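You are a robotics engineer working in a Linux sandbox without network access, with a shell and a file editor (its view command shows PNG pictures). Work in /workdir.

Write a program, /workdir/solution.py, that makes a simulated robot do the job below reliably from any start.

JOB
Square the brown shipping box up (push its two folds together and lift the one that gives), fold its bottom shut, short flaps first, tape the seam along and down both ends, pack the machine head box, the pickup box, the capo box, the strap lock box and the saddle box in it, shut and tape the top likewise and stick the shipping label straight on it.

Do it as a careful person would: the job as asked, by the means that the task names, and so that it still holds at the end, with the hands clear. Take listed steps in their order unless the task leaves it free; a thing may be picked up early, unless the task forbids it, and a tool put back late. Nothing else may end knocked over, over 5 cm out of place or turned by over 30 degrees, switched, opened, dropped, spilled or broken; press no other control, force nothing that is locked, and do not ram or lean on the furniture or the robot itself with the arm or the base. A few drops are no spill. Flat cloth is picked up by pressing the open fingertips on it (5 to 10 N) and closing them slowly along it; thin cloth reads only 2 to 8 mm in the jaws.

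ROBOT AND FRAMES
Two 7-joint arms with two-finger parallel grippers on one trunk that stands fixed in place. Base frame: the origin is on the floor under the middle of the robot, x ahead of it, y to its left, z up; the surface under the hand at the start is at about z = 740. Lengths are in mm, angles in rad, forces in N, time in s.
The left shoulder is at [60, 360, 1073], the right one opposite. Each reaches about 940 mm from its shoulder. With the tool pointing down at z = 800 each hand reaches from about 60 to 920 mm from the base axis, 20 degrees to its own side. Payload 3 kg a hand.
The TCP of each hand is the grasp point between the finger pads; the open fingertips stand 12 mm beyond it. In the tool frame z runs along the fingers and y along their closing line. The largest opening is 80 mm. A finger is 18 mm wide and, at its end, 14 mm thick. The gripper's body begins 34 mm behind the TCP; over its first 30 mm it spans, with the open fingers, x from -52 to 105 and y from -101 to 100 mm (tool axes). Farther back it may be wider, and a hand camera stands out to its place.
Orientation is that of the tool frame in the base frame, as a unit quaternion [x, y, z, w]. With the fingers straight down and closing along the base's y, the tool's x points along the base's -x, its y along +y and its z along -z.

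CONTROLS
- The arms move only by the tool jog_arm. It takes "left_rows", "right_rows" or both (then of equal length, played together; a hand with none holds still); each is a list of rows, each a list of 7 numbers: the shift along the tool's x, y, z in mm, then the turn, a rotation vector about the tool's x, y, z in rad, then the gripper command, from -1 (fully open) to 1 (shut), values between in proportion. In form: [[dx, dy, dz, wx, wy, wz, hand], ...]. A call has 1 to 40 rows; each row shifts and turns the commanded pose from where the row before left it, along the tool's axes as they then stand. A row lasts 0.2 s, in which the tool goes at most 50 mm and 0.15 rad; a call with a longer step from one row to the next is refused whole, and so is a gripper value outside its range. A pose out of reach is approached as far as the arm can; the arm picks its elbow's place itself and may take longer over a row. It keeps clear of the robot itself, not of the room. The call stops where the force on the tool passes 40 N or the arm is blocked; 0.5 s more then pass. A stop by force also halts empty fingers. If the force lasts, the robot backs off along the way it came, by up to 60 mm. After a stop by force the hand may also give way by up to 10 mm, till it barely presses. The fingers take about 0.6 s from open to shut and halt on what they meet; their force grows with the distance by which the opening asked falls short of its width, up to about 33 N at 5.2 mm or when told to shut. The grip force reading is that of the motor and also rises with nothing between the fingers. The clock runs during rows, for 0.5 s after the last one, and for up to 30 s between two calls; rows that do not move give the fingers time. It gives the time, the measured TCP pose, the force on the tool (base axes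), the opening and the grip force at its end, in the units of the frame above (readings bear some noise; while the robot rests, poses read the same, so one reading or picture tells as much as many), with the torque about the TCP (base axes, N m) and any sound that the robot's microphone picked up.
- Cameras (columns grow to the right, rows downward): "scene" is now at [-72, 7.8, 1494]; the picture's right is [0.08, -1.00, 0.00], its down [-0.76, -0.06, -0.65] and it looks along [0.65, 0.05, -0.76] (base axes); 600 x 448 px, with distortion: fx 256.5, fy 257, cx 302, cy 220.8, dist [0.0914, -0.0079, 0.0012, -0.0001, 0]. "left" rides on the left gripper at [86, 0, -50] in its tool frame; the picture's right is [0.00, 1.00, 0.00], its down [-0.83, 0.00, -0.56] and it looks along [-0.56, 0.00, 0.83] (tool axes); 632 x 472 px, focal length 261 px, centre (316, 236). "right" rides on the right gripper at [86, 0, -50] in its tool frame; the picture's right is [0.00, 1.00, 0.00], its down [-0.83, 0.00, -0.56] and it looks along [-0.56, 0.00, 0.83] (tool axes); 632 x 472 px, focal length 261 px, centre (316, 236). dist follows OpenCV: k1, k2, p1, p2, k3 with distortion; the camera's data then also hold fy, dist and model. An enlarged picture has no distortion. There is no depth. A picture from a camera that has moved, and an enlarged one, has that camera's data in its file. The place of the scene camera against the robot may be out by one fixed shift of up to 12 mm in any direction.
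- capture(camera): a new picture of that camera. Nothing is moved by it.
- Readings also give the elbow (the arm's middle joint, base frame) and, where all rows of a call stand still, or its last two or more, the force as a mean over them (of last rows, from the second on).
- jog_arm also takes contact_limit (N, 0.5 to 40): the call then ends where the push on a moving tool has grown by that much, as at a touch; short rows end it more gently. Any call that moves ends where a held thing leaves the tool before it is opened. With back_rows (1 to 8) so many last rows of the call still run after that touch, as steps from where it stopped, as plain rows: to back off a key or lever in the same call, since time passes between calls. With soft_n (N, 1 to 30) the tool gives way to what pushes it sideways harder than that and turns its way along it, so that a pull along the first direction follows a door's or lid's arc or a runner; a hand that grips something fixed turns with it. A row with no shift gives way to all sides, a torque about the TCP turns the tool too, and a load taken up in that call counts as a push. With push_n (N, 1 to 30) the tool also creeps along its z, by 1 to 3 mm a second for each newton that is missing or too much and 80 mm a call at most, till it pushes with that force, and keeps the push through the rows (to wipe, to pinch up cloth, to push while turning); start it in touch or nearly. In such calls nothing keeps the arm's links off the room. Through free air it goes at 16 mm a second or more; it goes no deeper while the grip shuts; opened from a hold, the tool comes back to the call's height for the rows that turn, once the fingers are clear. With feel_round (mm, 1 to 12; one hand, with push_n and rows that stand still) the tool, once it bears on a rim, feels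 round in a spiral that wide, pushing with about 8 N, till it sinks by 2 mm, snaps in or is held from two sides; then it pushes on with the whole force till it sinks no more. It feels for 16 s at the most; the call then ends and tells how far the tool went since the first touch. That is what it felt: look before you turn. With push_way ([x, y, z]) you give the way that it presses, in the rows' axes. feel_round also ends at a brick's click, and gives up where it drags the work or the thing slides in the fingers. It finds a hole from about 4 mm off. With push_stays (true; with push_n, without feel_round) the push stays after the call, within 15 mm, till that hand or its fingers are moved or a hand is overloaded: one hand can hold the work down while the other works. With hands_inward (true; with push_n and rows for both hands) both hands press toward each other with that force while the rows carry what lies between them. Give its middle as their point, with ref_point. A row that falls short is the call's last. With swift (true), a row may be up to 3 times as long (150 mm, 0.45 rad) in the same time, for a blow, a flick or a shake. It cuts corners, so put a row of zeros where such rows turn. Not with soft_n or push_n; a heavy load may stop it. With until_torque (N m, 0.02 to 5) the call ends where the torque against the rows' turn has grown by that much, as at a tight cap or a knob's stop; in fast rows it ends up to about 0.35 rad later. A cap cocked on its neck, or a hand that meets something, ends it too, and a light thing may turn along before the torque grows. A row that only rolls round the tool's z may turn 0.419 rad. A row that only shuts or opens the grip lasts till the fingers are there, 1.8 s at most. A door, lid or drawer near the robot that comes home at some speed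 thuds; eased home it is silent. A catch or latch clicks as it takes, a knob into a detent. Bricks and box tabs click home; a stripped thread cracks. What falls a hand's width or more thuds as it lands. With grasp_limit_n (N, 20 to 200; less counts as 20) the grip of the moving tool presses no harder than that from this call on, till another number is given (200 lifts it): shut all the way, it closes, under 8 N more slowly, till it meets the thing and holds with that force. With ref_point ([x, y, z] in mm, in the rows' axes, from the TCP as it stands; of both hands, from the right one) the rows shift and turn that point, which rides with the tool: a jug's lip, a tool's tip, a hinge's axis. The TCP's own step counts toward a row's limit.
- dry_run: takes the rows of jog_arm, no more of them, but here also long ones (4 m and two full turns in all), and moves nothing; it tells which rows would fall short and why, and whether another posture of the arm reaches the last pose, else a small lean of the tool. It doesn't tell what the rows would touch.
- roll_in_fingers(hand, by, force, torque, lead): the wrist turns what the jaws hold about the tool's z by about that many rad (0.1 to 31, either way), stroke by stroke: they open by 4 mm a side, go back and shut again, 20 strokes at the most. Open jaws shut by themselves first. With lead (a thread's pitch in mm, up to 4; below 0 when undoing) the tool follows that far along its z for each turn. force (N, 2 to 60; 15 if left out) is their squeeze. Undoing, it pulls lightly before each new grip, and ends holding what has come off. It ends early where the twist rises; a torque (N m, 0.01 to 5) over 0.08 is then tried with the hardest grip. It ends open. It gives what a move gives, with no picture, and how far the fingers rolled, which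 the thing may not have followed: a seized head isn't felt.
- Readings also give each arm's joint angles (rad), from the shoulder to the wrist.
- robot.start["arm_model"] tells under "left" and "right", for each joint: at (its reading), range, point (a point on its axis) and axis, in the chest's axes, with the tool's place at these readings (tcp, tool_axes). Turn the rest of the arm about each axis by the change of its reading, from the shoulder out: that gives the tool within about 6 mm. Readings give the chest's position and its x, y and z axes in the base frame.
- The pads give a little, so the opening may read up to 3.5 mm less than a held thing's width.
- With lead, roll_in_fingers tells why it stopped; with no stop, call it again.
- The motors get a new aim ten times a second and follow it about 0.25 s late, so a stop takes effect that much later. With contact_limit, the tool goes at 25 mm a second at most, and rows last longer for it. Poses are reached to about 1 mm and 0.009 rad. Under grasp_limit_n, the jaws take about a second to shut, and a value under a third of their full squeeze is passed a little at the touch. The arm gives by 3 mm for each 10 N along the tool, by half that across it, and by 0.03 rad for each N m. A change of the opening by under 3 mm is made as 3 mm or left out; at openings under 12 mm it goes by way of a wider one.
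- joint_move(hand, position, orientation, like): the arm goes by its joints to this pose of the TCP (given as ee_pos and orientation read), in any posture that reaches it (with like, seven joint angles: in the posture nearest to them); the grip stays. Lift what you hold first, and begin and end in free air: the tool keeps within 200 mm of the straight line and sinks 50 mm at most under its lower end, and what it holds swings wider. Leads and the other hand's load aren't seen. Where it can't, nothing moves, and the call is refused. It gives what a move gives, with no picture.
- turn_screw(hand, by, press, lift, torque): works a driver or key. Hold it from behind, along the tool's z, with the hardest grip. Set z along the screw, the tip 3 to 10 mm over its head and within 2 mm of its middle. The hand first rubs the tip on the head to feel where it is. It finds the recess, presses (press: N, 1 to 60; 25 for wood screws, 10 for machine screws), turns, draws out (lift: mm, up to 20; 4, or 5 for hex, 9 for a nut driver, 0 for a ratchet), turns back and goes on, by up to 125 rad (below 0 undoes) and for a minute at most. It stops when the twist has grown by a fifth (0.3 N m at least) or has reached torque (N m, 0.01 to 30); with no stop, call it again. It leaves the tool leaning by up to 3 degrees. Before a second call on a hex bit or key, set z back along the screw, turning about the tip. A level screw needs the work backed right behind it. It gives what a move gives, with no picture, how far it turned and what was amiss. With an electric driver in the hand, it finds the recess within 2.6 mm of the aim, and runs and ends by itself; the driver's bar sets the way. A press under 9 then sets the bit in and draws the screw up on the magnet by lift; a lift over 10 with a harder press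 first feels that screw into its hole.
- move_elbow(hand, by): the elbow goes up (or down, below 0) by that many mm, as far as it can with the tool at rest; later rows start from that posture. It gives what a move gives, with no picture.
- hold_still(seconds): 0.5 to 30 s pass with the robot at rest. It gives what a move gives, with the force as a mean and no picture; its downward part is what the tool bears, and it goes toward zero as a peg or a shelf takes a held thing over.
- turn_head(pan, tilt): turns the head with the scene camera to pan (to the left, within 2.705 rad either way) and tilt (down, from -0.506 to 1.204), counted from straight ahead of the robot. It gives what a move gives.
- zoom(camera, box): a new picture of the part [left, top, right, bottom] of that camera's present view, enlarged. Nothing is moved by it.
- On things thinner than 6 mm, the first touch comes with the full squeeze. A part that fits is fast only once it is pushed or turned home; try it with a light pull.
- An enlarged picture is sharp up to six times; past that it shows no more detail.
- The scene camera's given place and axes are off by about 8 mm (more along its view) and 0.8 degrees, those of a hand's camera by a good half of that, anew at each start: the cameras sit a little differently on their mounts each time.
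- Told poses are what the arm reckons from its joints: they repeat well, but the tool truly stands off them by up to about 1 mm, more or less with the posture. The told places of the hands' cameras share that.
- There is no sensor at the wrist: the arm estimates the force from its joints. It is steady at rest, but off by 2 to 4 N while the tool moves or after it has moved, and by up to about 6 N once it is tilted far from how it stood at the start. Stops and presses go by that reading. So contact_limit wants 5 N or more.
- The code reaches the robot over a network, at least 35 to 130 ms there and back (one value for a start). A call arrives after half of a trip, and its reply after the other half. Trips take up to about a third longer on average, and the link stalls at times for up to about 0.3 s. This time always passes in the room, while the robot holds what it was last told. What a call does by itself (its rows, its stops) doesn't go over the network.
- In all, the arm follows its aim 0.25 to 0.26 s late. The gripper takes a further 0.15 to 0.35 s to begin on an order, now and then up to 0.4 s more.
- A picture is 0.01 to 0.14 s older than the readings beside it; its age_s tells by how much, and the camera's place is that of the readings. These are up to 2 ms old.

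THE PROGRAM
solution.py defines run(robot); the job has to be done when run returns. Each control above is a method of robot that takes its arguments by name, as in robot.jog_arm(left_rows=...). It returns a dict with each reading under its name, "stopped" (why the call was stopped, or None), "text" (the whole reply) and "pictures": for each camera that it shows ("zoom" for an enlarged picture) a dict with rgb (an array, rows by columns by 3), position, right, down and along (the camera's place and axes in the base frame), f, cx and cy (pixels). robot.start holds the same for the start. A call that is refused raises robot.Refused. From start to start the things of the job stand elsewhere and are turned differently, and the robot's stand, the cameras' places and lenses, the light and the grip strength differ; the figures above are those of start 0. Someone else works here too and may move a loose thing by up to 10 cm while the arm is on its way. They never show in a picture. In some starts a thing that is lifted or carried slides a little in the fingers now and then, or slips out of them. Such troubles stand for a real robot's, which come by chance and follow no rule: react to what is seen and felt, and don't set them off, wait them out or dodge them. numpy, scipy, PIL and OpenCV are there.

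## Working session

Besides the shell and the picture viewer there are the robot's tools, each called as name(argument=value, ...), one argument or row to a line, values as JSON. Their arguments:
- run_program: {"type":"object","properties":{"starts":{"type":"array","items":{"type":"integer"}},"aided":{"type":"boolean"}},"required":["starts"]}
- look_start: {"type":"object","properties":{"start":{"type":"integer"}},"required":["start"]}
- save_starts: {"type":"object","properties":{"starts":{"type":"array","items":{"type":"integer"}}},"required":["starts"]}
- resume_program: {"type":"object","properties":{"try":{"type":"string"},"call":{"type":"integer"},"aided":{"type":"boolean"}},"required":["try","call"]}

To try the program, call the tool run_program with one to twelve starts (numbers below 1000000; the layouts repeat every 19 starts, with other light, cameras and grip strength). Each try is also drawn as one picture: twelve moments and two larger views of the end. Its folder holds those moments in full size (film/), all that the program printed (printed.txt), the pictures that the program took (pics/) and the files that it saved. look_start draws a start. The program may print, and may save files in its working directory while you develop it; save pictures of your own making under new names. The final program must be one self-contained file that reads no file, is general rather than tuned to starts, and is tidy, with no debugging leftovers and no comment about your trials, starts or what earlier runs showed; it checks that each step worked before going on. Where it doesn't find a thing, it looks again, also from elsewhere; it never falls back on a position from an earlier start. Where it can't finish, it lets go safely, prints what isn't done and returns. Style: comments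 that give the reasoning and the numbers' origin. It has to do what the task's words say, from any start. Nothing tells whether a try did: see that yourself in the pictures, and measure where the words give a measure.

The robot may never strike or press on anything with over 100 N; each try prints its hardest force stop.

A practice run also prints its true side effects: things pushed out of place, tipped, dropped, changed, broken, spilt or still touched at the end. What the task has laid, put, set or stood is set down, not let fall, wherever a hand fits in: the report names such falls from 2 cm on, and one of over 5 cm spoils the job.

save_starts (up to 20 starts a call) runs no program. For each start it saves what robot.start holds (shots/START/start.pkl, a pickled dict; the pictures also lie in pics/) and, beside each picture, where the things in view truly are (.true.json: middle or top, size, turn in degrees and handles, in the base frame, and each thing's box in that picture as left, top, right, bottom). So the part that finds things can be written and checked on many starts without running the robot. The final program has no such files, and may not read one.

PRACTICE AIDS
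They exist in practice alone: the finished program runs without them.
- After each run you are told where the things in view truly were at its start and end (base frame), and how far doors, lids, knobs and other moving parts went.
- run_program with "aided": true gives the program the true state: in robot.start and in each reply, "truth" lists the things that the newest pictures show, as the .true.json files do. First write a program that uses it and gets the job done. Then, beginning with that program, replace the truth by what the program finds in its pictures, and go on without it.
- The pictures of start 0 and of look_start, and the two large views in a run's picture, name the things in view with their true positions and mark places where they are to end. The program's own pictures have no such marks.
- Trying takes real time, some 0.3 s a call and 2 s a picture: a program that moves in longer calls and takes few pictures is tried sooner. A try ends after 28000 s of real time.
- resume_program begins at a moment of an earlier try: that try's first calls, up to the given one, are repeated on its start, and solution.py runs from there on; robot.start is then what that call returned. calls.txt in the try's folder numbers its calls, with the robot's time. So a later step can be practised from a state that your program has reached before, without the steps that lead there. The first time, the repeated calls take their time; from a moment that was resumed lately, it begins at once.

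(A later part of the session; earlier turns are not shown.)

```bash
cd /workdir && cat src/c_rig.py src/d_things.py src/e_sight.py
```

```text
# ---------------------------------------------------------------- driving the robot

ROW_STEP, ROW_TURN = 45.0, 0.14   # a little under the limits of a row
GENTLY = 3.5                      # the step at which a hand lands; at 12 the arm's swing alone strikes with 40 N
PARKED = {"left": np.array([0.1, -1.1, 0.0, 2.65, 0.0, 1.55, 0.1]),
          "right": np.array([-0.5, -1.1, 0.0, 2.65, 0.0, 1.55, -0.5])}


class Rig:
    """Moves the hands along poses in the base frame and keeps the latest readings."""

    def __init__(self, robot):
        self.robot, self.reply = robot, robot.start
        self.room = Room()
        self.planner = Planner(robot.start, self.room)
        # Rows count from the commanded pose, which under load is not the measured one.
        self.aim = {hand: self.pose(hand) for hand in HANDS}
        self.jaws = {hand: self.opening(hand) for hand in HANDS}
        self.heard = ""   # the sounds since a step last began to listen

    def pose(self, hand):
        return (np.array(self.reply[hand + "_ee_pos"], float),
                Rotation.from_quat(self.reply[hand + "_orientation"]).as_matrix())

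    def force(self, hand):
        return np.array(self.reply[hand + "_contact_force"], float)

    def opening(self, hand):
        return float(self.reply[hand + "_grip_width"])

    def joints(self):
        return {hand: np.array(self.reply[hand + "_joint angles"], float) for hand in HANDS}

    def play(self, rows, **options):
        """Plays rows {hand: rows}, 40 to a call; returns why it stopped, or None."""
        for i in range(0, len(next(iter(rows.values()))), 40):
            self.reply = self.robot.jog_arm(**{hand + "_rows": r[i:i + 40] for hand, r in rows.items()}, **options)
            self.heard += self.reply.get("heard", "")
            if self.reply["stopped"]:
                break
        return self.reply["stopped"]

    def move(self, paths, step=ROW_STEP, turn=ROW_TURN, last=None, jaws=None, may_stop=False, **options):
        """Takes the hands through waypoints {hand: poses}, opened to jaws {hand: mm}.

        step and turn are the most for one row, which lasts 0.2 s; last is the step on the last leg.
        """
        self.jaws.update(jaws or {})
        dense, _ = densify({hand: [self.aim[hand]] + p for hand, p in paths.items()}, step, turn, last)
        rows = {}
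        for hand, poses in dense.items():
            self.planner.guard(hand, self.joints()[hand], poses)
            grip = float(np.clip(1 - self.jaws[hand] / 40, -1, 1))
            rows[hand] = [[*map(float, a[1].T @ (b[0] - a[0])), *map(float, turn_between(a[1], b[1])), grip]
                          for a, b in zip([self.aim[hand]] + poses, poses)]
        stopped = self.play(rows, **options)
        for hand, poses in dense.items():
            off = np.linalg.norm(poses[-1][0] - self.pose(hand)[0])
            askew = np.linalg.norm(turn_between(poses[-1][1], self.pose(hand)[1]))
            if not stopped and (off > 20 or askew > 0.15):   # more than the arm gives under 40 N
                stopped = f"the {hand} hand fell short by {off:.0f} mm and {askew:.2f} rad"
        for hand, poses in dense.items():
            self.aim[hand] = self.pose(hand) if stopped else poses[-1]
            self.planner.arms[hand].opening = self.opening(hand)
        if stopped and not may_stop:
            raise Failed(stopped)
        return stopped

    def grip(self, jaws, **options):
        """Sets the openings {hand: mm} with the tools at rest, and waits for the fingers."""
        self.move({hand: [self.aim[hand]] * 3 for hand in jaws}, jaws=jaws, may_stop=True, **options)

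    def take(self, widths, squeeze=200):
        """Shuts the hands on things {hand: width}; tells whether each holds something that wide."""
        self.grip({hand: 0 for hand in widths}, grasp_limit_n=squeeze)
        return all(self.holds(hand, width) for hand, width in widths.items())

    def holds(self, hand, width):
        # The pads give by up to 3.5 mm; empty jaws read nothing.
        return max(width - 5, 0.6) < self.opening(hand) < width + 4

    def press(self, hand, way, force, most):
        """Edges a hand along a way until it pushes with that force; returns how far it went.

        The force is estimated from the joints and is only steady at rest, with an offset that depends
        on the last move. So it is read between steps, against its value after the first of them.
        """
        start, gone, idle = self.aim[hand], 1.5, None
        while gone <= most:
            self.move({hand: [shifted(start, gone * way)] * 2})
            idle = self.force(hand) if idle is None else idle
            missing = force - (idle - self.force(hand)) @ way
            if missing < 0.1 * force:
                return gone
            gone += float(np.clip(0.35 * missing, 1.5, 3.0))   # the arm gives by 0.3 mm or more for each N
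        raise Failed(f"the {hand} hand met nothing to press on")

    def leg(self, hand, q, pose=None, splits=2):
        """One joint move to the posture q; a move that the robot refuses is tried in halves."""
        p, R = pose or self.planner.arms[hand].pose(q)
        try:
            self.reply = self.robot.joint_move(hand=hand, position=p.tolist(), like=q.tolist(),
                                               orientation=Rotation.from_matrix(R).as_quat().tolist())
        except self.robot.Refused:
            return (splits > 0 and self.leg(hand, (self.joints()[hand] + q) / 2, None, splits - 1)
                    and self.leg(hand, q, pose, splits - 1))
        self.aim[hand] = self.pose(hand) if self.reply["stopped"] else (p, R)
        if self.reply["stopped"]:
            raise Failed(self.reply["stopped"])
        return True

    def swing(self, hand, goal, pose):
        """Goes by the joints, through free air, into the posture goal, which reaches pose."""
        for attempt in range(5):
            way = self.planner.way(hand, self.joints(), goal, direct=attempt == 0)
            if way is None:
                break
            chain = [self.joints()[hand]]
            for q in way:   # short legs, so that the robot's own way is the one that was checked
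                chain += list(np.linspace(chain[-1], q, 2 + int(np.abs(q - chain[-1])[:6].max() / 1.0))[1:])
            if all(self.leg(hand, q, pose if q is chain[-1] else None) for q in chain[1:]):
                return
        raise Failed(f"no free way for the {hand} arm")

    def park(self, hand):
        """Folds an idle arm back over its own base, out of the other's way and the head camera's."""
        if np.abs(self.joints()[hand] - PARKED[hand]).max() > 0.25:
            self.swing(hand, PARKED[hand], self.planner.arms[hand].pose(PARKED[hand]))

    def select(self, plans, jaws, touch=(), stay=(), ample=0.3):
        """Of the plans {key: phases}, the first that has room to spare, else the roomiest: (reserve, key, postures).

        jaws are the openings that the plans begin with. Hands in stay keep their posture; an arm that
        has no part in a plan is taken as parked.
        """
        best = (-9, None, None)
        for key, phases in plans.items():
            now = {hand: q if hand in stay or hand in chain(phases) else PARKED[hand]
                   for hand, q in self.joints().items()}
            for hand in HANDS:
                self.planner.arms[hand].opening = jaws.get(hand, self.opening(hand))
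            start = {**{hand: poses[:1] for hand, poses in phases[0].items()},
                     **{hand: [self.aim[hand]] for hand in stay if hand in chain(phases)}}
            spare, postures = self.planner.choose([start, dict(phases[0]), *phases[1:]], now, touch, stay)
            if spare > best[0]:
                best = (spare, key, postures)
            if spare > ample:
                break
        for hand in HANDS:
            self.planner.arms[hand].opening = self.opening(hand)
        return best

    def ready(self, plans, jaws, touch=(), stay=()):
        """Brings the hands to the start of the best plan, in postures that serve for all of it; returns its key."""
        _, key, postures = self.select(plans, jaws, touch, stay)
        if postures is None:
            raise Failed("no posture of the arms serves for the move")
        for hand in HANDS:
            if hand not in stay and hand not in chain(plans[key]):
                self.park(hand)
        first, now = plans[key][0], self.joints()
        hands = [hand for hand in HANDS if hand in first and hand not in stay]
        if (self.planner.mutual(postures["left"][None], now["right"][None])
                < self.planner.mutual(now["left"][None], postures["right"][None])):
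            hands.reverse()   # the arm whose goal is not in the other's way goes first
        for hand in hands:
            self.swing(hand, postures[hand], first[hand][0])
        change = {hand: width for hand, width in jaws.items()
                  if hand in hands and abs(width - self.jaws[hand]) > 1}
        if change:
            self.grip(change)
        return key


# ---------------------------------------------------------------- the things and their measures

# The carton, measured in close pictures. Its creases lie on the inner faces. Its frame stands on the
# bench under its middle, x along the seam. The short flaps' creases are one board lower than the long ones'.
BOARD, FLAP, WALL = 3.6, 86.0, 101.0
HALF_LONG, HALF_SHORT = 115.0, 86.0
BOTTOM_RIM = FLAP + WALL   # height of the long flaps' creases while it stands bottom up, on its top flaps
TOP_RIM = BOARD + WALL     # and once it stands on its shut bottom
SHUT, AJAR = (90, 90), (87, 42)   # fold angles of the short and the long flaps, taped and sprung back
CARTON, TAPE_GUN, SHIPPING_LABEL, LEAFLET = "carton", "tape gun", "label", "leaflet"

# The small boxes in the order of the task: length, width, height and colour.
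GOODS = {"machine head box": (110, 50, 38, "green"), "pickup box": (96, 48, 36, "blue"),
         "capo box": (90, 40, 28, "red"), "strap lock box": (70, 42, 30, "yellow"),
         "saddle box": (80, 44, 25, "purple")}

# The tape gun lies on its side. Its frame: the middle of the roller, x from the handle to the nose, z up.
ROLLER, GUN_HALF = 12.0, 29.0
BLADE = np.array([-10.5, 25.5, 0.0])
GUN = [Solid((-105.5, 59, 0), (54, 54, GUN_HALF), "orange", round=True),
       Solid((-229.5, 33, 0), (65, 11, 14), "red"),
       Solid((0, 0, 0), (ROLLER, ROLLER, GUN_HALF), "black", round=True),
       Solid((-85, 30, -22), (85, 35, 7))]

# The label lies on its feeder. Its frame: its middle, x from the end that juts out to the other one.
# It bends at every quarter of its length; the first bend is at the feeder's edge.
LABEL_HALF, STRIP, FEEDER_HEIGHT = np.array([57.0, 46.0]), 28.5, 75.0
LABEL = [Solid((0, 0, 0), (*LABEL_HALF, 0.2), "white"),
         Solid((26, 0, -FEEDER_HEIGHT / 2), (55, 55, FEEDER_HEIGHT / 2 - 0.5), "black")]

# The leaflet is an A3 board that leans back on a prop. Its frame: the middle of its foot, y to the back.
LEAFLET_LEAN = 27.0
LEAFLET_BOARD = [Solid(rot(X, -LEAFLET_LEAN) @ [0, 2, 148.5], (210, 2, 148.5), "white", rot(X, -LEAFLET_LEAN)),
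                 Solid(rot(X, -LEAFLET_LEAN) @ [0, 20, 148.5], (218, 28, 156), None, rot(X, -LEAFLET_LEAN))]


def goods_solids(name):
    length, width, height, colour = GOODS[name]
    return [Solid((0, 0, height / 2), (length / 2, width / 2, height / 2), colour)]


def carton_solids(shear=90.0, upper=(0, 0), lower=(0, 0)):
    """The carton's twelve boards about its middle, z along its walls.

    shear is the angle between its walls; upper and lower are the fold angles of the short and the
    long flaps at those ends.
    """
    across = rot(Z, shear) @ X
    solids = []
    for along, half, to_wall, high, kind in ((across, HALF_SHORT, HALF_LONG * X, WALL / 2 - BOARD, 0),
                                             (X, HALF_LONG, HALF_SHORT * across, WALL / 2, 1)):
        for side in (-1, 1):
            out = np.cross(Z, along) * side * (1 if kind else -1)
            middle = side * to_wall
            solids.append(Solid(middle + BOARD / 2 * out, (half, BOARD / 2, high), "brown", frame(Z, along)))
            for end, angle in ((1, upper[kind]), (-1, lower[kind])):
                way = end * cos(angle) * Z - sin(angle) * out
                face = cos(angle) * out + end * sin(angle) * Z
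                solids.append(Solid(middle + end * high * Z + FLAP / 2 * way + BOARD / 2 * face,
                                    (half - 3.3 * (1 - kind), BOARD / 2, FLAP / 2), "brown", frame(way, along)))
    return solids


def moved(solids, pose):
    return [Solid(place(pose, s.pose[0]), s.half, s.colour, pose[1] @ s.pose[1], s.round) for s in solids]


def lying_carton(shear):
    """The carton on a long wall. The frame is under the left fold's middle, x towards the right fold."""
    middle = np.array([HALF_LONG + HALF_SHORT * cos(shear), 0, BOARD + HALF_SHORT * sin(shear)])
    return moved(carton_solids(shear), (middle, rot(X, 90)))


def standing_carton(rim, shear=90.0, upper=(0, 0)):
    """The carton on one end: on its open top flaps, or on its shut bottom."""
    return moved(carton_solids(shear, upper, (0, 0) if rim == BOTTOM_RIM else SHUT), spot((rim - WALL / 2) * Z))


# ---------------------------------------------------------------- seeing

def camera_pose(picture):
    axes = np.column_stack([picture["right"], picture["down"], picture["along"]])
    return np.array(picture["position"], float), Rotation.from_matrix(axes).as_matrix()


class Sight:
    def __init__(self, rig):
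        self.rig, self.things = rig, rig.room.things
        self.lenses = rig.robot.start["pictures"]
        self.mounts = {hand: compose(inverse(rig.pose(hand)), camera_pose(self.lenses[hand])) for hand in HANDS}

    def picture(self, camera, points):
        """A camera's picture, enlarged to hold the points; None if they are not in its view."""
        lens = self.lenses[camera]
        pose = camera_pose(lens) if camera == "scene" else compose(self.rig.pose(camera), self.mounts[camera])
        points = local(pose, points)
        rays = points[points[:, 2] > 10, :2] / points[points[:, 2] > 10, 2:]
        if camera == "scene":
            rays = rays * (1 + lens["dist"][0] * (rays ** 2).sum(axis=1, keepdims=True))
        size = np.array(lens["rgb"].shape[1::-1], float)
        pixels = rays * lens["f"] + [lens["cx"], lens["cy"]]
        if np.all((pixels > 0) & (pixels < size), axis=1).sum() < 0.2 * len(points):
            return None
        low, high = np.clip(pixels, 0, size).min(axis=0), np.clip(pixels, 0, size).max(axis=0)
        half = size / 2 * np.clip(((high - low) / size).max() * 1.2 + 0.03, 1 / 6, 1)
        middle = np.clip((low + high) / 2, half, size - half)
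        box = [int(v) for v in (*(middle - half), *(middle + half))]
        return self.rig.robot.zoom(camera=camera, box=box)["pictures"]["zoom"]
```

```bash
cd /workdir && cat src/f_moves.py
```

```text
# ---------------------------------------------------------------- the hands' paths
# Each function gives a plan in the frame of the thing that is worked on. Its first phase is where
# the hands wait in free air while the thing is looked at once more.

TIP_EDGE = np.array([-FINGER_HALF_WIDTH, 0, TIP])   # the fingertips' edge on the side away from the camera
END, SIDE = HALF_LONG + BOARD, HALF_SHORT + BOARD    # the outer faces of the carton's walls


def both(pairs):
    return {"left": [pair[0] for pair in pairs], "right": [pair[1] for pair in pairs]}


def squaring(offset):
    """Pushes the flat carton's folds together and lifts the right one; offset is along the folds.

    The left fingers lean outwards so that their fold cannot climb, the right ones inwards so that
    theirs does. The pushes are overlaps: the arms give, and 15 mm in all make the 17 N that open it.
    """
    def pair(shear, left_push, right_push, up=0.0, shift=0.0):
        lean = np.interp(shear, [40, 90], [10, 40])
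        # As the left wall rises it meets the corners of the left hand's block, and the carton shifts.
        gap = max(0, BOARD * sin(shear - 6) - 0.5,
                  *((x * sin(shear) - z * cos(shear) + BOARD) / sin(shear) for x, z in ((36.8, 61), (32.9, 98))))
        shift = max(shift, gap)
        fold = (np.array([shift + 2 * HALF_LONG - right_push, offset, BOARD + up]) + 2 * HALF_SHORT * slope(shear)
                + BOARD * max(sin(lean), cos(shear - 90 - lean)) * slope(lean))
        return (tool_at((shift - gap + left_push, offset, 3.4 + up), frame(-slope(96), -X), TIP_EDGE),
                tool_at(fold, frame(-slope(90 + lean), slope(lean)), TIP_EDGE - 7 * Z))

    start = [(2, -2), (2, 0), (2, 2), (2, 4), (3, 4), (4, 4), (5, 4), (6, 4), (6, 6), (6, 8), (6, 9), (6, 9)]
    rise = [(a, np.interp(a, [6, 20, 45], [9, 3, 1.5])) for a in [*range(8, 20, 2), *range(20, 102, 3)]]
    # While the right finger bears down on it, the carton cannot slide back: it does so as it gets flat.
    back = [pair(a, 0, np.interp(a, [35, 45, 101], [-8, -1, -2]), shift=np.interp(a, [36, 65], [0, 42]))
            for a in range(96, 34, -4)]
    return [both([pair(2, -6, -6, 110)]), both([pair(2, -6, -6, 45)]), both([pair(2, -6, -6)]),
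            both([pair(a, push, push) for a, push in start + rise]),
            both(back + [(shifted(back[-1][0], 120 * Z), shifted(back[-1][1], 60 * Z + 20 * X))])]


def standing_up(shear, pitch, yaw, side):
    """Takes the lying carton by its upper long flap and stands it on its top flaps, where it lay.

    The hand is pitched where its body, 100 to either side, would otherwise meet the bench.
    """
    high = BOARD + 2 * HALF_SHORT * sin(shear)
    start = np.array([HALF_LONG + 2 * HALF_SHORT * cos(shear), -WALL / 2, high])
    end = np.array([HALF_LONG + 2 * HALF_SHORT * cos(shear), HALF_SHORT * sin(shear), BOTTOM_RIM + 0.5])
    # 20 mm deep on the flap, and towards the carton's centre of mass.
    grip = (np.array([-58 * cos(shear), 20 - FLAP, BOARD / 2]), rot(Z, yaw) @ frame(Y, side * X))

    def held(crease, angle):
        return compose((crease, rot(X, -angle)), grip)

    turned = []
    for angle in steps(pitch, 90, 12):
        share = (angle - pitch) / (90 - pitch)
        crease = start + (end - start) * share
        crease[2] = BOTTOM_RIM * sin(angle) + high * cos(angle) + 10   # the lowest edge just clears the bench
        turned.append(held(crease, angle))
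    grasp, stood = held(start - 0.6 * pitch * Z, pitch), held(end, 90)
    before = shifted(grasp, -55 * rot(Z, yaw) @ Y)
    return [{"right": poses} for poses in ([before], [grasp], turned, [stood], [shifted(stood, 70 * Z)])]


def overbending(rim, shear, beyond, goal, sides):
    """Holds the standing carton by both short flaps, racks it past square and sets it down square.

    The creases spring back by about half of what they were bent, so only that makes them rest square.
    """
    def pair(pose, angle, up):
        along = rot(Z, angle) @ X
        return [compose(pose, (end * (HALF_LONG * X + BOARD / 2 * np.cross(along, Z))
                               + (rim - BOARD + FLAP - 22 + up) * Z, frame(-Z, end * side * along)))
                for end, side in zip((-1, 1), sides)]

    racked = [pair(ORIGIN, angle, 6) for angle in steps(shear, beyond, 20)]
    racked += [pair(between(ORIGIN, goal, share), beyond + (90 - beyond) * share, 6) for share in steps(0, 1, 0.25)]
    return [both([pair(ORIGIN, shear, 90)]), both([pair(ORIGIN, shear, 0)]), both(racked),
            both([pair(goal, 90, 0)]), both([pair(goal, 90, 70)])]


def on_flap(crease, out, angle, along, off=BOARD):
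    """A point of a flap folded in by angle: along from its crease, and off its inner face."""
    return crease + along * (cos(angle) * Z - sin(angle) * out) + off * (cos(angle) * out + sin(angle) * Z)


def end_grip(rim, angle, side, back=0.0):
    """The right hand on the end of the near long flap, its fingers along the crease."""
    crease = np.array([HALF_LONG - 13, -HALF_SHORT, rim])
    way = on_flap(0, -Y, angle, 1, 0)
    R = frame(-cos(15) * X - sin(15) * way, side * way)
    return on_flap(crease, -Y, angle, 55, BOARD / 2) - back * R[:, 2], R


def folding_short(rim, side):
    """Folds both short flaps, then the near long one over them.

    The carton is too light to stand against a crease, so one hand always holds it: the left grips its
    flap while the right folds the other, whose body then stands before the long flaps' ends as a stop.
    The left flap is first bent a little way in: between the long flaps it keeps the walls from racking.
    """
    left_crease, right_crease = (np.array([end * HALF_LONG, 0, rim - BOARD]) for end in (-1, 1))
    # At this lean the left hand fits between the upright long flaps and leaves the near one room to fold.
    leaning = frame(-sin(24) * Y - cos(24) * Z, -Y)

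    def left(x, height):
        return tool_at((x, 4, rim + height), leaning, TIP_EDGE)

    def hook(angle):   # with the inner face of one open finger
        x, _, z = on_flap(left_crease, -X, angle, 72)
        return left(x + 40, z - rim)

    def push(angle, off=BOARD):   # at most 32 in from the crease, or the hand's body meets the long flaps
        R = frame(-slope(20), side * Z)
        point = on_flap(right_crease, X, angle, min(65, 32 / max(sin(angle), 0.1)), off)
        return tool_at(point, R, [-side * FINGER_HALF_WIDTH * np.sign(angle - 20.1), 0, TIP])

    held = left(-HALF_LONG - BOARD / 2, 52)
    return [{"left": [shifted(held, 98 * Z)], "right": [push(0, 60)]},
            {"left": [held], "right": [push(0, 12)]},
            {"left": [compose((left_crease, rot(Y, angle)), shifted(held, -left_crease)) for angle in steps(0, 26, 6)]},
            {"right": [push(angle) for angle in steps(0, 92, 6)]},
            {"left": [hook(angle) for angle in steps(8, 48, 8)] + [left(-2, 20), left(0, -3)]},
            {"right": [shifted(push(92), 12 * Z), shifted(push(92), 30 * Z + 75 * X), end_grip(rim, 0, side, 55)]},
            {"right": [end_grip(rim, 0, side)]},
            {"right": [end_grip(rim, angle, side) for angle in steps(0, 58, 8)]},
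            {"left": [left(0, 140)]}]


def holder(rim, x, y, height, outward=-X, lean=30):
    """The left hand's open fingers on the shut flaps; it leans outward, away from the other hand."""
    R = frame(-sin(lean) * outward - cos(lean) * Z, outward)
    return tool_at((x, y, rim + BOARD + height), R, TIP_EDGE * [-1, 1, 1])


def folding_long(rim, side):
    """Hooks the far long flap while the right hand holds the near one, then presses both flat.

    The pads bear little twist, so this is done close to the holding hand. Left alone, the flaps
    spring back about half way.
    """
    def at(y, height):
        return holder(rim, 56, y, height, lean=15)

    def hook(angle, off=BOARD, up=0.0):
        _, y, z = on_flap(np.array([0, HALF_SHORT, -BOARD]), Y, angle, 75, off)
        return at(y - 40, z + up)

    return [Afresh(left=[hook(0, 16, 50)]), {"left": [hook(0, 16)]},
            {"left": [hook(angle) for angle in steps(0, 46, 8)] + [at(0, 26)]},
            {"right": [end_grip(rim, 58, side, 55)]},
            {"left": [at(0, 8), at(0, -6)]}, {"left": [at(0, 90)]}]


def holding(rim):
    """Holds both long flaps down near the end where the taping finishes; the camera hangs beyond them.

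    The arm gives by 0.4 mm for each N, so the hand bears down with about 22 N.
    """
    return [{"left": [holder(rim, -66, 0, height) for height in heights]} for heights in ([90], [10, -9])]


def holding_aside(rim, x, lean):
    """Once the tape has caught both flaps, the left hand holds the carton from the far side of the gun's way."""
    return [Afresh(left=[holder(rim, x, 100, 60, Y, lean)]), {"left": [holder(rim, x, 66, h, Y, lean) for h in (10, -9)]}]


# The hand on the gun's handle. The pads alone cannot bear the gun's nose; at this pitch the handle's
# end comes to lie under the hand's block.
GUN_GRIP = (np.array([-188.5, 33.0, -4.0]), rot(Y, -26) @ frame(-Z, X))
GUN_BALLS = ((0, 0, 0, 30), (-105.5, 59, 0, 62), (-46, 25, 0, 38), (-236, 33, 0, 20), (-281, 33, 0, 20))
HANDLE_WIDTH = 22.0


NEAR_RAKE, FAR_RAKE, CUT_RAKE = 28, -66, -39
TAPE_END = 58.0   # the leaflet shows the tape a good half of the way down the end walls
WALL_GIVE, TOP_GIVE = 7.0, 4.0   # how far arm and grip give when the roller presses on a wall and on the top


def taping(rim, grip, felt):
    """Runs the gun up the carton's right end, along the seam and down its left end, and cuts the tape.

    felt shifts the gun's path to where touch has found the carton. The roller goes round the edges with
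    a few mm to spare, as it would jam on the boards' steps. rake is the nose's lead over the handle.
    """
    high = rim + BOARD

    def gun(point, rake, part=np.zeros(3)):
        return compose(tool_at(point + felt, rot(Y, rake) @ np.column_stack([-Z, X, -Y]), part), grip)

    def edge(end, angle, out, rake):
        return gun(np.array([end * END, 0, high]) + (ROLLER + out) * slope(angle), rake)

    def wall(end, down, out, rake):
        return gun(np.array([end * (END + ROLLER + out), 0, high - down]), rake)

    def seam(x, out, rake):
        return gun(np.array([x, 0, high + ROLLER + out]), rake)

    return [{"right": [wall(1, TAPE_END, 40, NEAR_RAKE)]},
            {"right": [wall(1, TAPE_END, 6, NEAR_RAKE)]},
            {"right": [wall(1, 5, -WALL_GIVE - 4, NEAR_RAKE), edge(1, 20, -3, 23), edge(1, 45, 2, 16), edge(1, 70, 4, 10),
                       edge(1, 90, 4, 5), seam(END - 14, 4, -4)]},
            {"right": [seam(END - 60, -TOP_GIVE, -4)]},
            {"right": [seam(0, -TOP_GIVE, -20), seam(15 - END, -TOP_GIVE, -35)]},
            {"right": [seam(4 - END, -TOP_GIVE, -40), edge(-1, 110, 0, -45), edge(-1, 135, 2, -52),
                       edge(-1, 160, 2, -59), wall(-1, 5, 0, FAR_RAKE), wall(-1, 11, -6, FAR_RAKE)]},
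            {"right": [wall(-1, TAPE_END, -12, FAR_RAKE)]},
            {"right": [wall(-1, TAPE_END, -7, -50), wall(-1, TAPE_END, -4, CUT_RAKE)]},
            {"right": [wall(-1, TAPE_END, 50, CUT_RAKE)]}]


def fetching_gun(grip):
    return [{"right": [shifted(grip, up * Z)]} for up in (130, 40, 0, 140)]


def flipping(yaw):
    """Clamps the carton's long walls between the open fingertips and turns it end over end.

    The fingertips only have friction within 8 degrees of square to the wall. So they first close pitched,
    at a yaw to the carton at which both arms reach, and it slides into line between them. They then clamp
    as near the open end as the hands' cameras allow, so that the wrists clear the bench when it is over.
    """
    low, high = 109.0, BOTTOM_RIM + BOARD
    askew = (SIDE + 56 * abs(sin(yaw))) / cos(yaw) - SIDE   # the open fingertips reach 56 to either side

    def pair(angle, gap, up, pitch=7):
        roll, pitch = rot(Y, angle), pitch * cos(angle) * abs(cos(angle))
        centre = (END * sin(angle) + max(low * cos(angle), (low - high) * cos(angle)) + up) * Z
        return [compose(spot((0, 0, 0), yaw),
                        tool_at(centre + out * (SIDE + gap + FINGER_HALF_WIDTH * abs(sin(pitch))),
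                                roll @ frame(-cos(pitch) * out - sin(pitch) * Z, -Z), TIP * Z)) for out in (Y, -Y)]

    return [both([pair(0, askew + 22, 70, 25)]), both([pair(0, askew + 10, 20, 25)]),
            both([pair(0, -1.5, 20, 25), pair(0, 5, 20, 25)]), both([pair(0, 5, 0)]), both([pair(0, -5, 0)]),
            both([pair(angle, -5, 14) for angle in steps(0, 180, 8)]), both([pair(180, -5, -1)]),
            both([pair(180, 10, -1), pair(180, 22, 50)])]


def goods_grip(name, side, pitch=0.0):
    """The hand across a small box's width, at most 45 from the end that will face the carton's wall.

    The TCP is level with its top: only so shallow a grip keeps the wrist above the carton's flaps.
    """
    length, _, height, _ = GOODS[name]
    return (np.array([side * min(0, 45 - length / 2), 0, height - abs(pitch) / 8]),
            rot(Y, pitch) @ frame(-Z, side * X))


def picking(hand, grip, yaw=0.0):
    """Comes down on a small box, or sets it down. At a yaw, the box swings into line as the jaws shut."""
    p, R = grip[0], rot(Z, yaw) @ grip[1]
    return [{hand: [(p + by, R)]} for by in (70 * Z - 40 * R[:, 2], 30 * Z, 0 * Z, 60 * Z)]


def stowing(name, hand, end, floor, side, lean):
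    """Lowers a small box into the carton: onto the pile in the middle, or towards one end (end = +-1).

    The hand only fits in with its body along the seam, and then has 11 mm of play that way, and more as
    it leans. So it leans to set a box down off the middle, leans the other way to get the shut fingers
    behind it, and shoves it to the end by opening them.
    """
    _, width, height, _ = GOODS[name]

    def at(lean, z, x=None):
        x = np.sign(lean) * (11 if end else -6) + 0.75 * lean if x is None else x
        return np.array([x, -28 * side, z]), frame(-slope(90 + lean), side * Y)

    down = floor + height * cos(lean) + width / 2 * abs(sin(lean))
    above = TOP_RIM + FLAP + height + 20
    phases = [[at(lean, z)] for z in (above, down + 12, down)]
    if end:
        over, low, back = floor + height + TIP + 12, floor + height + 3, lean - end * 22
        phases += [[at(lean, over), at(0, over), at(back, over)],
                   [at(back, low + 2), at(0, low, -end * 11)], [at(0, low, end * 5)]]
    return [{hand: poses} for poses in phases + [[at(0 if end else lean, above)]]]


def fingertips(point, pitch, way=X, side=1):
    """The hand pointing along way, pitched down, with its fingers one over the other."""
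    return tool_at(point, frame(cos(pitch) * way - sin(pitch) * Z, side * np.cross(Z, way)), TIP * Z)


def peeling(side):
    """Pinches the label's free end and peels it up and forward off the feeder.

    At 60 degrees the hand's body clears the bench. The jaws shut where the end comes to be
    as it bends up about the feeder's edge.
    """
    edge = (STRIP - LABEL_HALF[0]) * X
    under, pinch = fingertips(edge - 14 * X, 60, side=side), fingertips(edge + 6 * slope(30) + 12 * slope(120), 60, side=side)
    off = [fingertips(edge + peeled * X + (peeled + 14) * slope(180 - angle), 60, side=side)
           for peeled, angle in ((5, 55), (30, 55), (60, 60), (90, 60))]
    return [{"right": poses} for poses in ([shifted(under, 70 * Z - 40 * X)], [shifted(under, -40 * X), under],
                                           [pinch], off + [shifted(off[-1], 60 * Z)])]


def laying(way, side):
    """Sets the hanging label's far edge on the carton and lowers it strip by strip, drawing back along -way."""
    top = (TOP_RIM + BOARD + 0.4) * Z

    def held(angles, pitch, up=0.0):
        bend = top + LABEL_HALF[0] * way + up * Z - sum(STRIP * (cos(a) * way - sin(a) * Z) for a in angles)
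        return fingertips(bend - 13 * (cos(pitch) * way - sin(pitch) * Z), pitch, way, side)

    hanging = (56, 59, 60)
    laid = [held(hanging, 50), held((52, 42, 30), 55), held((45, 25, 0), 60), held((30, 0, 0), 62), held((14, 0, 0), 65)]
    away = [shifted(laid[-1], by) for by in (-8 * way - 3 * Z, -35 * way + 3 * Z, -45 * way + 70 * Z)]
    return [{"right": poses} for poses in ([held(hanging, 50, 70)], [held(hanging, 50, 8)], laid, away)]


def dabbing(way, side):
    """Presses each strip of the label down with the open fingertips."""
    def at(strip, up):
        return tool_at(strip * STRIP * way + (TOP_RIM + BOARD + up) * Z, frame(-Z, side * way), TIP * Z)

    dabs = [at(strip, up) for strip in (1.5, 0.5, -0.5, -1.5) for up in (8, -3, -3, 8)]
    return [{"right": [at(1.5, 70)]}, {"right": dabs[:1]}, {"right": dabs}, {"right": [at(-1.5, 70)]}]
```

```bash
cd /workdir && cat src/g_job.py src/h_run.py
```

```text
# ---------------------------------------------------------------- the job

# Both arms reach the carton's ends and the gun's whole run only near this place, and with the seam
# about at the heading that best_heading gives. The clamp that turns it over needs a flatter one.
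BEST_PLACE = np.array([515.0, 45.0, TABLE])
FLIP_HEADINGS = (-34, -38, -30, -26, -22)
HOLDS = ((0, 40), (-40, 40), (40, 40), (0, 30), (0, 55))   # where, and at what lean, the carton is held aside


def best_heading(point):
    return -46 - 0.09 * (point[0] - BEST_PLACE[0])


def grid(middle, reach):
    """Points on the bench round a middle, 20 apart."""
    return [middle + [x, y, 0] for x in steps(-reach, reach, 20) for y in steps(-reach, reach, 20)]


def folding(rim, side):
    return folding_short(rim, side) + folding_long(rim, side)


def taping_held(rim, grip, felt, hold):
    """The gun's run together with the left hand's two holds."""
    (before, *run), (over, down) = taping(rim, grip, felt), holding(rim)
    return [{**over, **before}, down, *run[:3], over, *holding_aside(rim, *hold), *run[3:]]


class Job:
    """The steps of the job. Each looks again just before it touches, and checks what it has done."""

    def __init__(self, robot):
        self.rig = Rig(robot)
        self.sight = Sight(self.rig)
        self.things = self.rig.room.things
        self.shear = 2.0

    def where(self, name):
        return self.things[name][0]

    def expect(self, name, pose=None, solids=None):
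        """Notes what a step should have made of a thing; the next look starts from that."""
        self.things[name] = (pose or self.where(name), solids or self.things[name][1])

    def carry(self, hand, grip=None, balls=()):
        """Tells the planner what a hand holds: balls in the frame in which the tool's pose is grip."""
        self.rig.planner.arms[hand].load = [(*local(grip, ball[:3]), ball[3]) for ball in balls]

    def approach(self, name, plan, keys, jaws, **terms):
        """Brings the hands before a thing for the best of the plans plan(*key), and looks at it from there.

        If the thing has been moved meanwhile, this starts over. Returns the key and the phases.
        """
        for _ in range(4):
            before = self.where(name)
            key = self.rig.ready({key: within(before, plan(*key)) for key in keys}, jaws, [name], **terms)
            self.sight.look(name)
            shift, turn = apart(before, self.where(name))
            if shift < 15 and turn < 6:
                return key, within(self.where(name), plan(*key))
        raise Failed(f"the {name} does not stay in its place")

    def reserve_at(self, pose, rim):
        """The least that the arms would have to spare in shutting the carton there, and in turning it over."""
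        rig, saved = self.rig, dict(self.things)

        def best(plans, jaws):
            return rig.select({k: within(pose, plan) for k, plan in enumerate(plans)}, jaws, [CARTON])[0]

        self.expect(CARTON, pose, standing_carton(rim))
        reserve = best([folding(rim, side) for side in (-1, 1)], {"left": 50, "right": 0})
        self.expect(CARTON, pose, standing_carton(rim, upper=SHUT))
        if reserve > -1 and rim == BOTTOM_RIM:
            reserve = min(reserve, best([flipping(goal - heading(pose[1][:, 0])) for goal in FLIP_HEADINGS],
                                        {"left": 80, "right": 80}))
        if reserve > -1:
            del self.things[TAPE_GUN]
            self.carry("right", GUN_GRIP, GUN_BALLS)
            reserve = min(reserve, best([taping_held(rim, GUN_GRIP, np.zeros(3), hold) for hold in HOLDS],
                                        {"left": 80, "right": HANDLE_WIDTH}))
            self.carry("right")
        self.things.update(saved)
        return reserve

    def work_place(self, rim):
        """A free place for the carton at which the arms can shut it."""
        ranked = []
        for point in grid(BEST_PLACE, 120):
            for turn in (0, -5, 5):
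                pose = spot(point, best_heading(point) + turn)
                space = self.rig.room.space(pose, (END, SIDE), [CARTON])
                if space > 25:   # the carton's corners sweep that much when it is turned; a hand wants 80
                    ranked.append((np.linalg.norm(point - BEST_PLACE) + 3 * abs(turn) + max(0, 80 - space), pose))
        best = (-1, None)
        for _, pose in sorted(ranked, key=lambda r: r[0])[:40]:
            best = max(best, (self.reserve_at(pose, rim), pose), key=lambda b: b[0])
            if best[0] > 0.2:
                break
        if best[1] is None:
            raise Failed("there is no free place at which the arms can shut the carton")
        return best[1]

    # ---- the carton

    def open_carton(self):
        rig = self.rig
        _, (over, near, down, push, away) = self.approach(
            CARTON, squaring, [(0,), (-25,), (25,)], {"left": 40, "right": 10})
        rig.move(chain([over, near]))
        rig.move(down, contact_limit=12)
        rig.move(push)
        rig.move(away)
        self.shear = self.sight.look(CARTON, lying_carton, 30.0)
        if self.shear < 15:
            raise Failed(f"the carton's walls only opened by {self.shear:.0f} degrees")

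    def stand_bottom_up(self):
        rig = self.rig
        keys = [(pitch, yaw, side) for pitch in (20, 30) for yaw, side in ((0, 1), (0, -1), (20, 1), (-20, -1))]
        _, (before, grasp, turned, stood, away) = self.approach(
            CARTON, lambda *key: standing_up(self.shear, *key), keys, {"right": 60})
        rig.move(chain([before, grasp]), step=25)
        if not rig.take({"right": BOARD}):
            raise Failed("the flap is not in the fingers")
        rig.move(turned, step=20, turn=0.08)
        rig.move(stood, step=5)
        rig.grip({"right": 30})
        rig.move(away)
        self.expect(CARTON, compose(self.where(CARTON), spot((HALF_LONG + HALF_SHORT * cos(self.shear), 0, 0))))
        self.shear = self.sight.look(CARTON, lambda shear: standing_carton(BOTTOM_RIM, shear), self.shear)

    def set_square(self, rim, beyond):
        rig, work = self.rig, self.work_place(rim)
        _, (over, down, racked, stood, away) = self.approach(
            CARTON, lambda *sides: overbending(rim, self.shear, beyond, compose(inverse(self.where(CARTON)), work), sides),
            [(1, 1), (1, -1), (-1, 1), (-1, -1)], {"left": 50, "right": 50})
        rig.move(chain([over, down]), step=25)
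        if not rig.take({"left": BOARD, "right": BOARD}):
            raise Failed("the short flaps are not in the fingers")
        rig.move(racked, step=20, turn=0.1)
        rig.move(stood)
        rig.grip({"left": 40, "right": 40})
        rig.move(away)
        self.expect(CARTON, work)
        self.shear = self.sight.look(CARTON, lambda shear: standing_carton(rim, shear), 90.0)

    def fold_flaps(self, rim):
        """Folds the upper end's flaps, the short ones first."""
        rig = self.rig
        _, (over, down, bend, push, hook, across, inward, roll, lift, *rest) = self.approach(
            CARTON, lambda side: folding(rim, side), [(-1,), (1,)], {"left": 50, "right": 0})
        rig.move(chain([over, down]), step=25)
        if not rig.take({"left": BOARD}):
            raise Failed("the short flap is not in the fingers")
        rig.move(bend, step=8, turn=0.06)
        rig.move(push, step=8)
        rig.grip({"left": 80})
        rig.move(hook, step=10)
        rig.move(across, step=25, jaws={"right": 40})
        rig.move(inward, step=15)
        if not rig.take({"right": BOARD}):
            raise Failed("the long flap is not in the fingers")
        rig.move(roll, step=10, turn=0.06)
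        rig.move(lift, step=25)
        self.expect(CARTON, solids=standing_carton(rim, upper=(85, 0)))
        rig.ready({0: rest}, {}, [CARTON], stay=["right"])
        _, down, hook, leave, flat, away = rest
        rig.move(down, step=20)
        rig.move(hook, step=8)
        rig.grip({"right": 12})
        rig.move(leave, step=15)
        rig.move(flat, step=10, last=GENTLY)
        rig.move(away, step=20)
        self.expect(CARTON, solids=standing_carton(rim, upper=AJAR))

    def turn_over(self):
        rig = self.rig
        now = heading(self.where(CARTON)[1][:, 0])
        (yaw,), (over, near, align, level, clamp, turned, down, away) = self.approach(
            CARTON, flipping, [(goal - now,) for goal in FLIP_HEADINGS], {"left": 80, "right": 80})
        rig.move(chain([over, near]), step=20)
        rig.move(align, step=4)
        rig.move(level, step=10)
        rig.move(clamp, step=4)
        rig.move(turned, step=20, turn=0.1)
        rig.move(down, step=5)
        rig.move(away, step=10)
        self.expect(CARTON, compose(self.where(CARTON), spot((0, 0, 0), yaw)), standing_carton(TOP_RIM))
        self.shear = 90.0
        self.sight.look(CARTON)

    # ---- the tape

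    def take_gun(self):
        rig = self.rig
        _, (over, near, down, lift) = self.approach(TAPE_GUN, lambda: fetching_gun(GUN_GRIP), [()], {"right": 50})
        rig.move(chain([over, near]))
        rig.move(down, contact_limit=12)
        if not rig.take({"right": HANDLE_WIDTH}):
            raise Failed("the tape gun is not in the fingers")
        self.gun_place = self.things.pop(TAPE_GUN)[0]
        self.carry("right", GUN_GRIP, GUN_BALLS)
        rig.move(lift, step=20)

    def put_gun_back(self, grip):
        rig = self.rig
        over, near, down, lift = phases = within(self.gun_place, fetching_gun(grip))
        rig.ready({0: phases}, {})
        rig.move(near, step=25)
        rig.move(down, step=8)
        rig.grip({"right": 50})
        self.carry("right")
        self.things[TAPE_GUN] = (self.gun_place, GUN)
        rig.move(lift)

    def tape_seam(self, rim):
        rig = self.rig
        self.take_gun()
        felt = np.zeros(3)
        hold, (over, down, *_) = self.approach(
            CARTON, lambda *hold: taping_held(rim, GUN_GRIP, felt, hold), HOLDS, {"left": 80})
        carton, grip = self.where(CARTON), self.sight.held(TAPE_GUN, "right", GUN, GUN_GRIP)

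        def go(phase, step):
            rig.move(within(carton, taping(rim, grip, felt))[phase], step=step, turn=0.08)

        def feel(way, force, expected):
            felt[:] += (rig.press("right", carton[1] @ way, force, expected + 10) - expected) * way

        rig.move(chain([over, down]), step=12, last=GENTLY)
        self.expect(CARTON, solids=standing_carton(rim, upper=SHUT))
        go(1, 10)
        feel(-X, 4.5, 6 + WALL_GIVE)
        go(2, 5)
        feel(-Z, 10, 4 + TOP_GIVE)
        go(3, 6)
        rig.move({"left": over["left"]}, step=25)
        plans = {key: within(carton, taping_held(rim, grip, felt, key))[6:] for key in (hold, *HOLDS)}
        over, down, *_ = plans[rig.ready(plans, {}, [CARTON], stay=["right"])]
        rig.move(down, step=15, last=GENTLY)
        go(4, 10)
        go(5, 5)
        go(6, 5)
        rig.heard = ""
        go(7, 4)
        for _ in range(5):   # the blade has to bear on the wall
            if "snap" not in rig.heard:
                rig.move({"right": [shifted(rig.aim["right"], 3 * carton[1][:, 0])] * 2})
        go(8, 8)
        rig.move(over)
        self.put_gun_back(grip)

    # ---- the goods

    def pick(self, name):
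        """Takes a small box up, with the hand upright if it can be. Returns the hand, its grip and its pitch."""
        rig, (length, width, height, _) = self.rig, GOODS[name]
        keys = [(hand, side, pitch, yaw) for pitch in (0, 15, -15, 30, -30, 45, -45) for yaw in (0, 22, -22)
                for hand in HANDS for side in (1, -1)]
        (hand, side, pitch, yaw), (over, near, down, lift) = self.approach(
            name, lambda hand, side, pitch, yaw: picking(hand, goods_grip(name, side, pitch), yaw), keys,
            {hand: min(80, width + 30) for hand in HANDS})
        rig.move(chain([over, near]))
        rig.move(down, contact_limit=8)
        if not rig.take({hand: width}, 20):
            raise Failed(f"the {name} is not in the fingers")
        del self.things[name]
        grip = goods_grip(name, side, pitch)
        self.carry(hand, grip, [(x, 0, height / 2, 32) for x in (25 - length / 2, 0, length / 2 - 25)])
        rig.move(lift, step=25)
        return hand, grip, pitch

    def set_down(self, name, hand, grip):
        """Puts the held box at a free place where the hand can take it upright."""
        rig, (length, width, _, _) = self.rig, GOODS[name]
        now = compose(rig.aim[hand], inverse(grip))
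        handy = np.array([550, 300 if hand == "left" else -100, TABLE])
        places = [spot(point, heading(now[1][:, 0]) + turn) for point in grid(handy, 200) for turn in (0, 45, -45)]
        places = sorted(places, key=lambda pose: np.linalg.norm(pose[0] - handy) / 4
                        - min(100, rig.room.space(pose, (length / 2, width / 2), [])))[:60]
        upright = picking(hand, goods_grip(name, np.sign(grip[1][0, 0])))
        key = rig.ready({k: within(pose, picking(hand, grip) + upright[:3]) for k, pose in enumerate(places)}, {})
        _, near, down, lift = within(places[key], picking(hand, grip))
        rig.move(near, step=25)
        rig.move(down, step=4, contact_limit=6, may_stop=True)
        rig.grip({hand: width + 20})
        self.carry(hand)
        rig.move(lift, step=25)
        self.things[name] = (places[key], goods_solids(name))

    def pack(self, name, end, floor):
        rig, width = self.rig, GOODS[name][1]
        hand, grip, pitch = self.pick(name)
        if pitch:   # only an upright hand fits into the carton
            self.set_down(name, hand, grip)
            hand, grip, pitch = self.pick(name)
        leans = [end * lean for lean in (11, 6, 16)] if end else (0, 8, -8)
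        keys = [(side, lean) for lean in leans for side in (1, -1)]
        _, (over, near, down, *shove, away) = self.approach(
            CARTON, lambda *key: stowing(name, hand, end, floor, *key), keys, {})
        rig.move(chain([over, near]), step=15)
        rig.move(down, step=4, contact_limit=5, may_stop=True)
        rig.grip({hand: width + 10})
        self.carry(hand)
        if end:
            rig.move(shove[0], step=15)
            rig.grip({hand: 0})
            rig.move(shove[1], step=6)
            rig.grip({hand: 80})
            rig.move(shove[2], step=6)
            rig.grip({hand: 50})
        rig.move(away, step=25)

    # ---- the label

    def stick_label(self):
        rig = self.rig
        _, (over, under, pinch, peel) = self.approach(SHIPPING_LABEL, peeling, [(1,), (-1,)], {"right": 40})
        rig.move(chain([over, under]), step=20)
        rig.move(pinch, step=4, jaws={"right": 20})
        rig.grip({"right": 12})
        rig.grip({"right": 0})
        rig.move(peel, step=5)
        self.expect(SHIPPING_LABEL, solids=LABEL[1:])
        self.carry("right", ORIGIN, [(0, 0, 60, 55), (0, 0, 95, 50)])
        keys = [(yaw, side) for yaw in (0, 180, 90, -90) for side in (1, -1)]
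        (yaw, _), (over, near, laid, away) = self.approach(
            CARTON, lambda yaw, side: laying(rot(Z, yaw) @ X, side), keys, {})
        rig.move(chain([over, near]), step=15)
        rig.move(laid, step=4, turn=0.05)
        rig.grip({"right": 20})
        self.carry("right")
        rig.move(away, step=6)
        _, (over, near, dabs, away) = self.approach(
            CARTON, lambda side: dabbing(rot(Z, yaw) @ X, side), [(1,), (-1,)], {"right": 40})
        rig.move(chain([over, near]))
        rig.move(dabs, step=12)
        rig.move(away)

    def steps(self):
        """The job as (what is done, method, arguments)."""
        # The two large boxes go to the carton's ends, on its short flaps; the others are piled up between them.
        packing, pile = [], BOARD
        for name, end in zip(GOODS, (-1, 1, 0, 0, 0)):
            packing.append((f"pack the {name}", self.pack, name, end, 2 * BOARD if end else pile))
            pile += 0 if end else GOODS[name][2]
        return [("find the things", self.sight.survey),
                ("open the flat carton", self.open_carton),
                ("stand it bottom up", self.stand_bottom_up),
                ("set it square", self.set_square, BOTTOM_RIM, 134),
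                ("fold its bottom shut", self.fold_flaps, BOTTOM_RIM),
                ("tape its bottom", self.tape_seam, BOTTOM_RIM),
                ("turn it over", self.turn_over),
                ("set it back in its place", self.set_square, TOP_RIM, 90),
                *packing,
                ("fold its top shut", self.fold_flaps, TOP_RIM),
                ("tape its top", self.tape_seam, TOP_RIM),
                ("stick the label on", self.stick_label)]


def run(robot):
    job = Job(robot)
    for what, step, *arguments in job.steps():
        step(*arguments)
```

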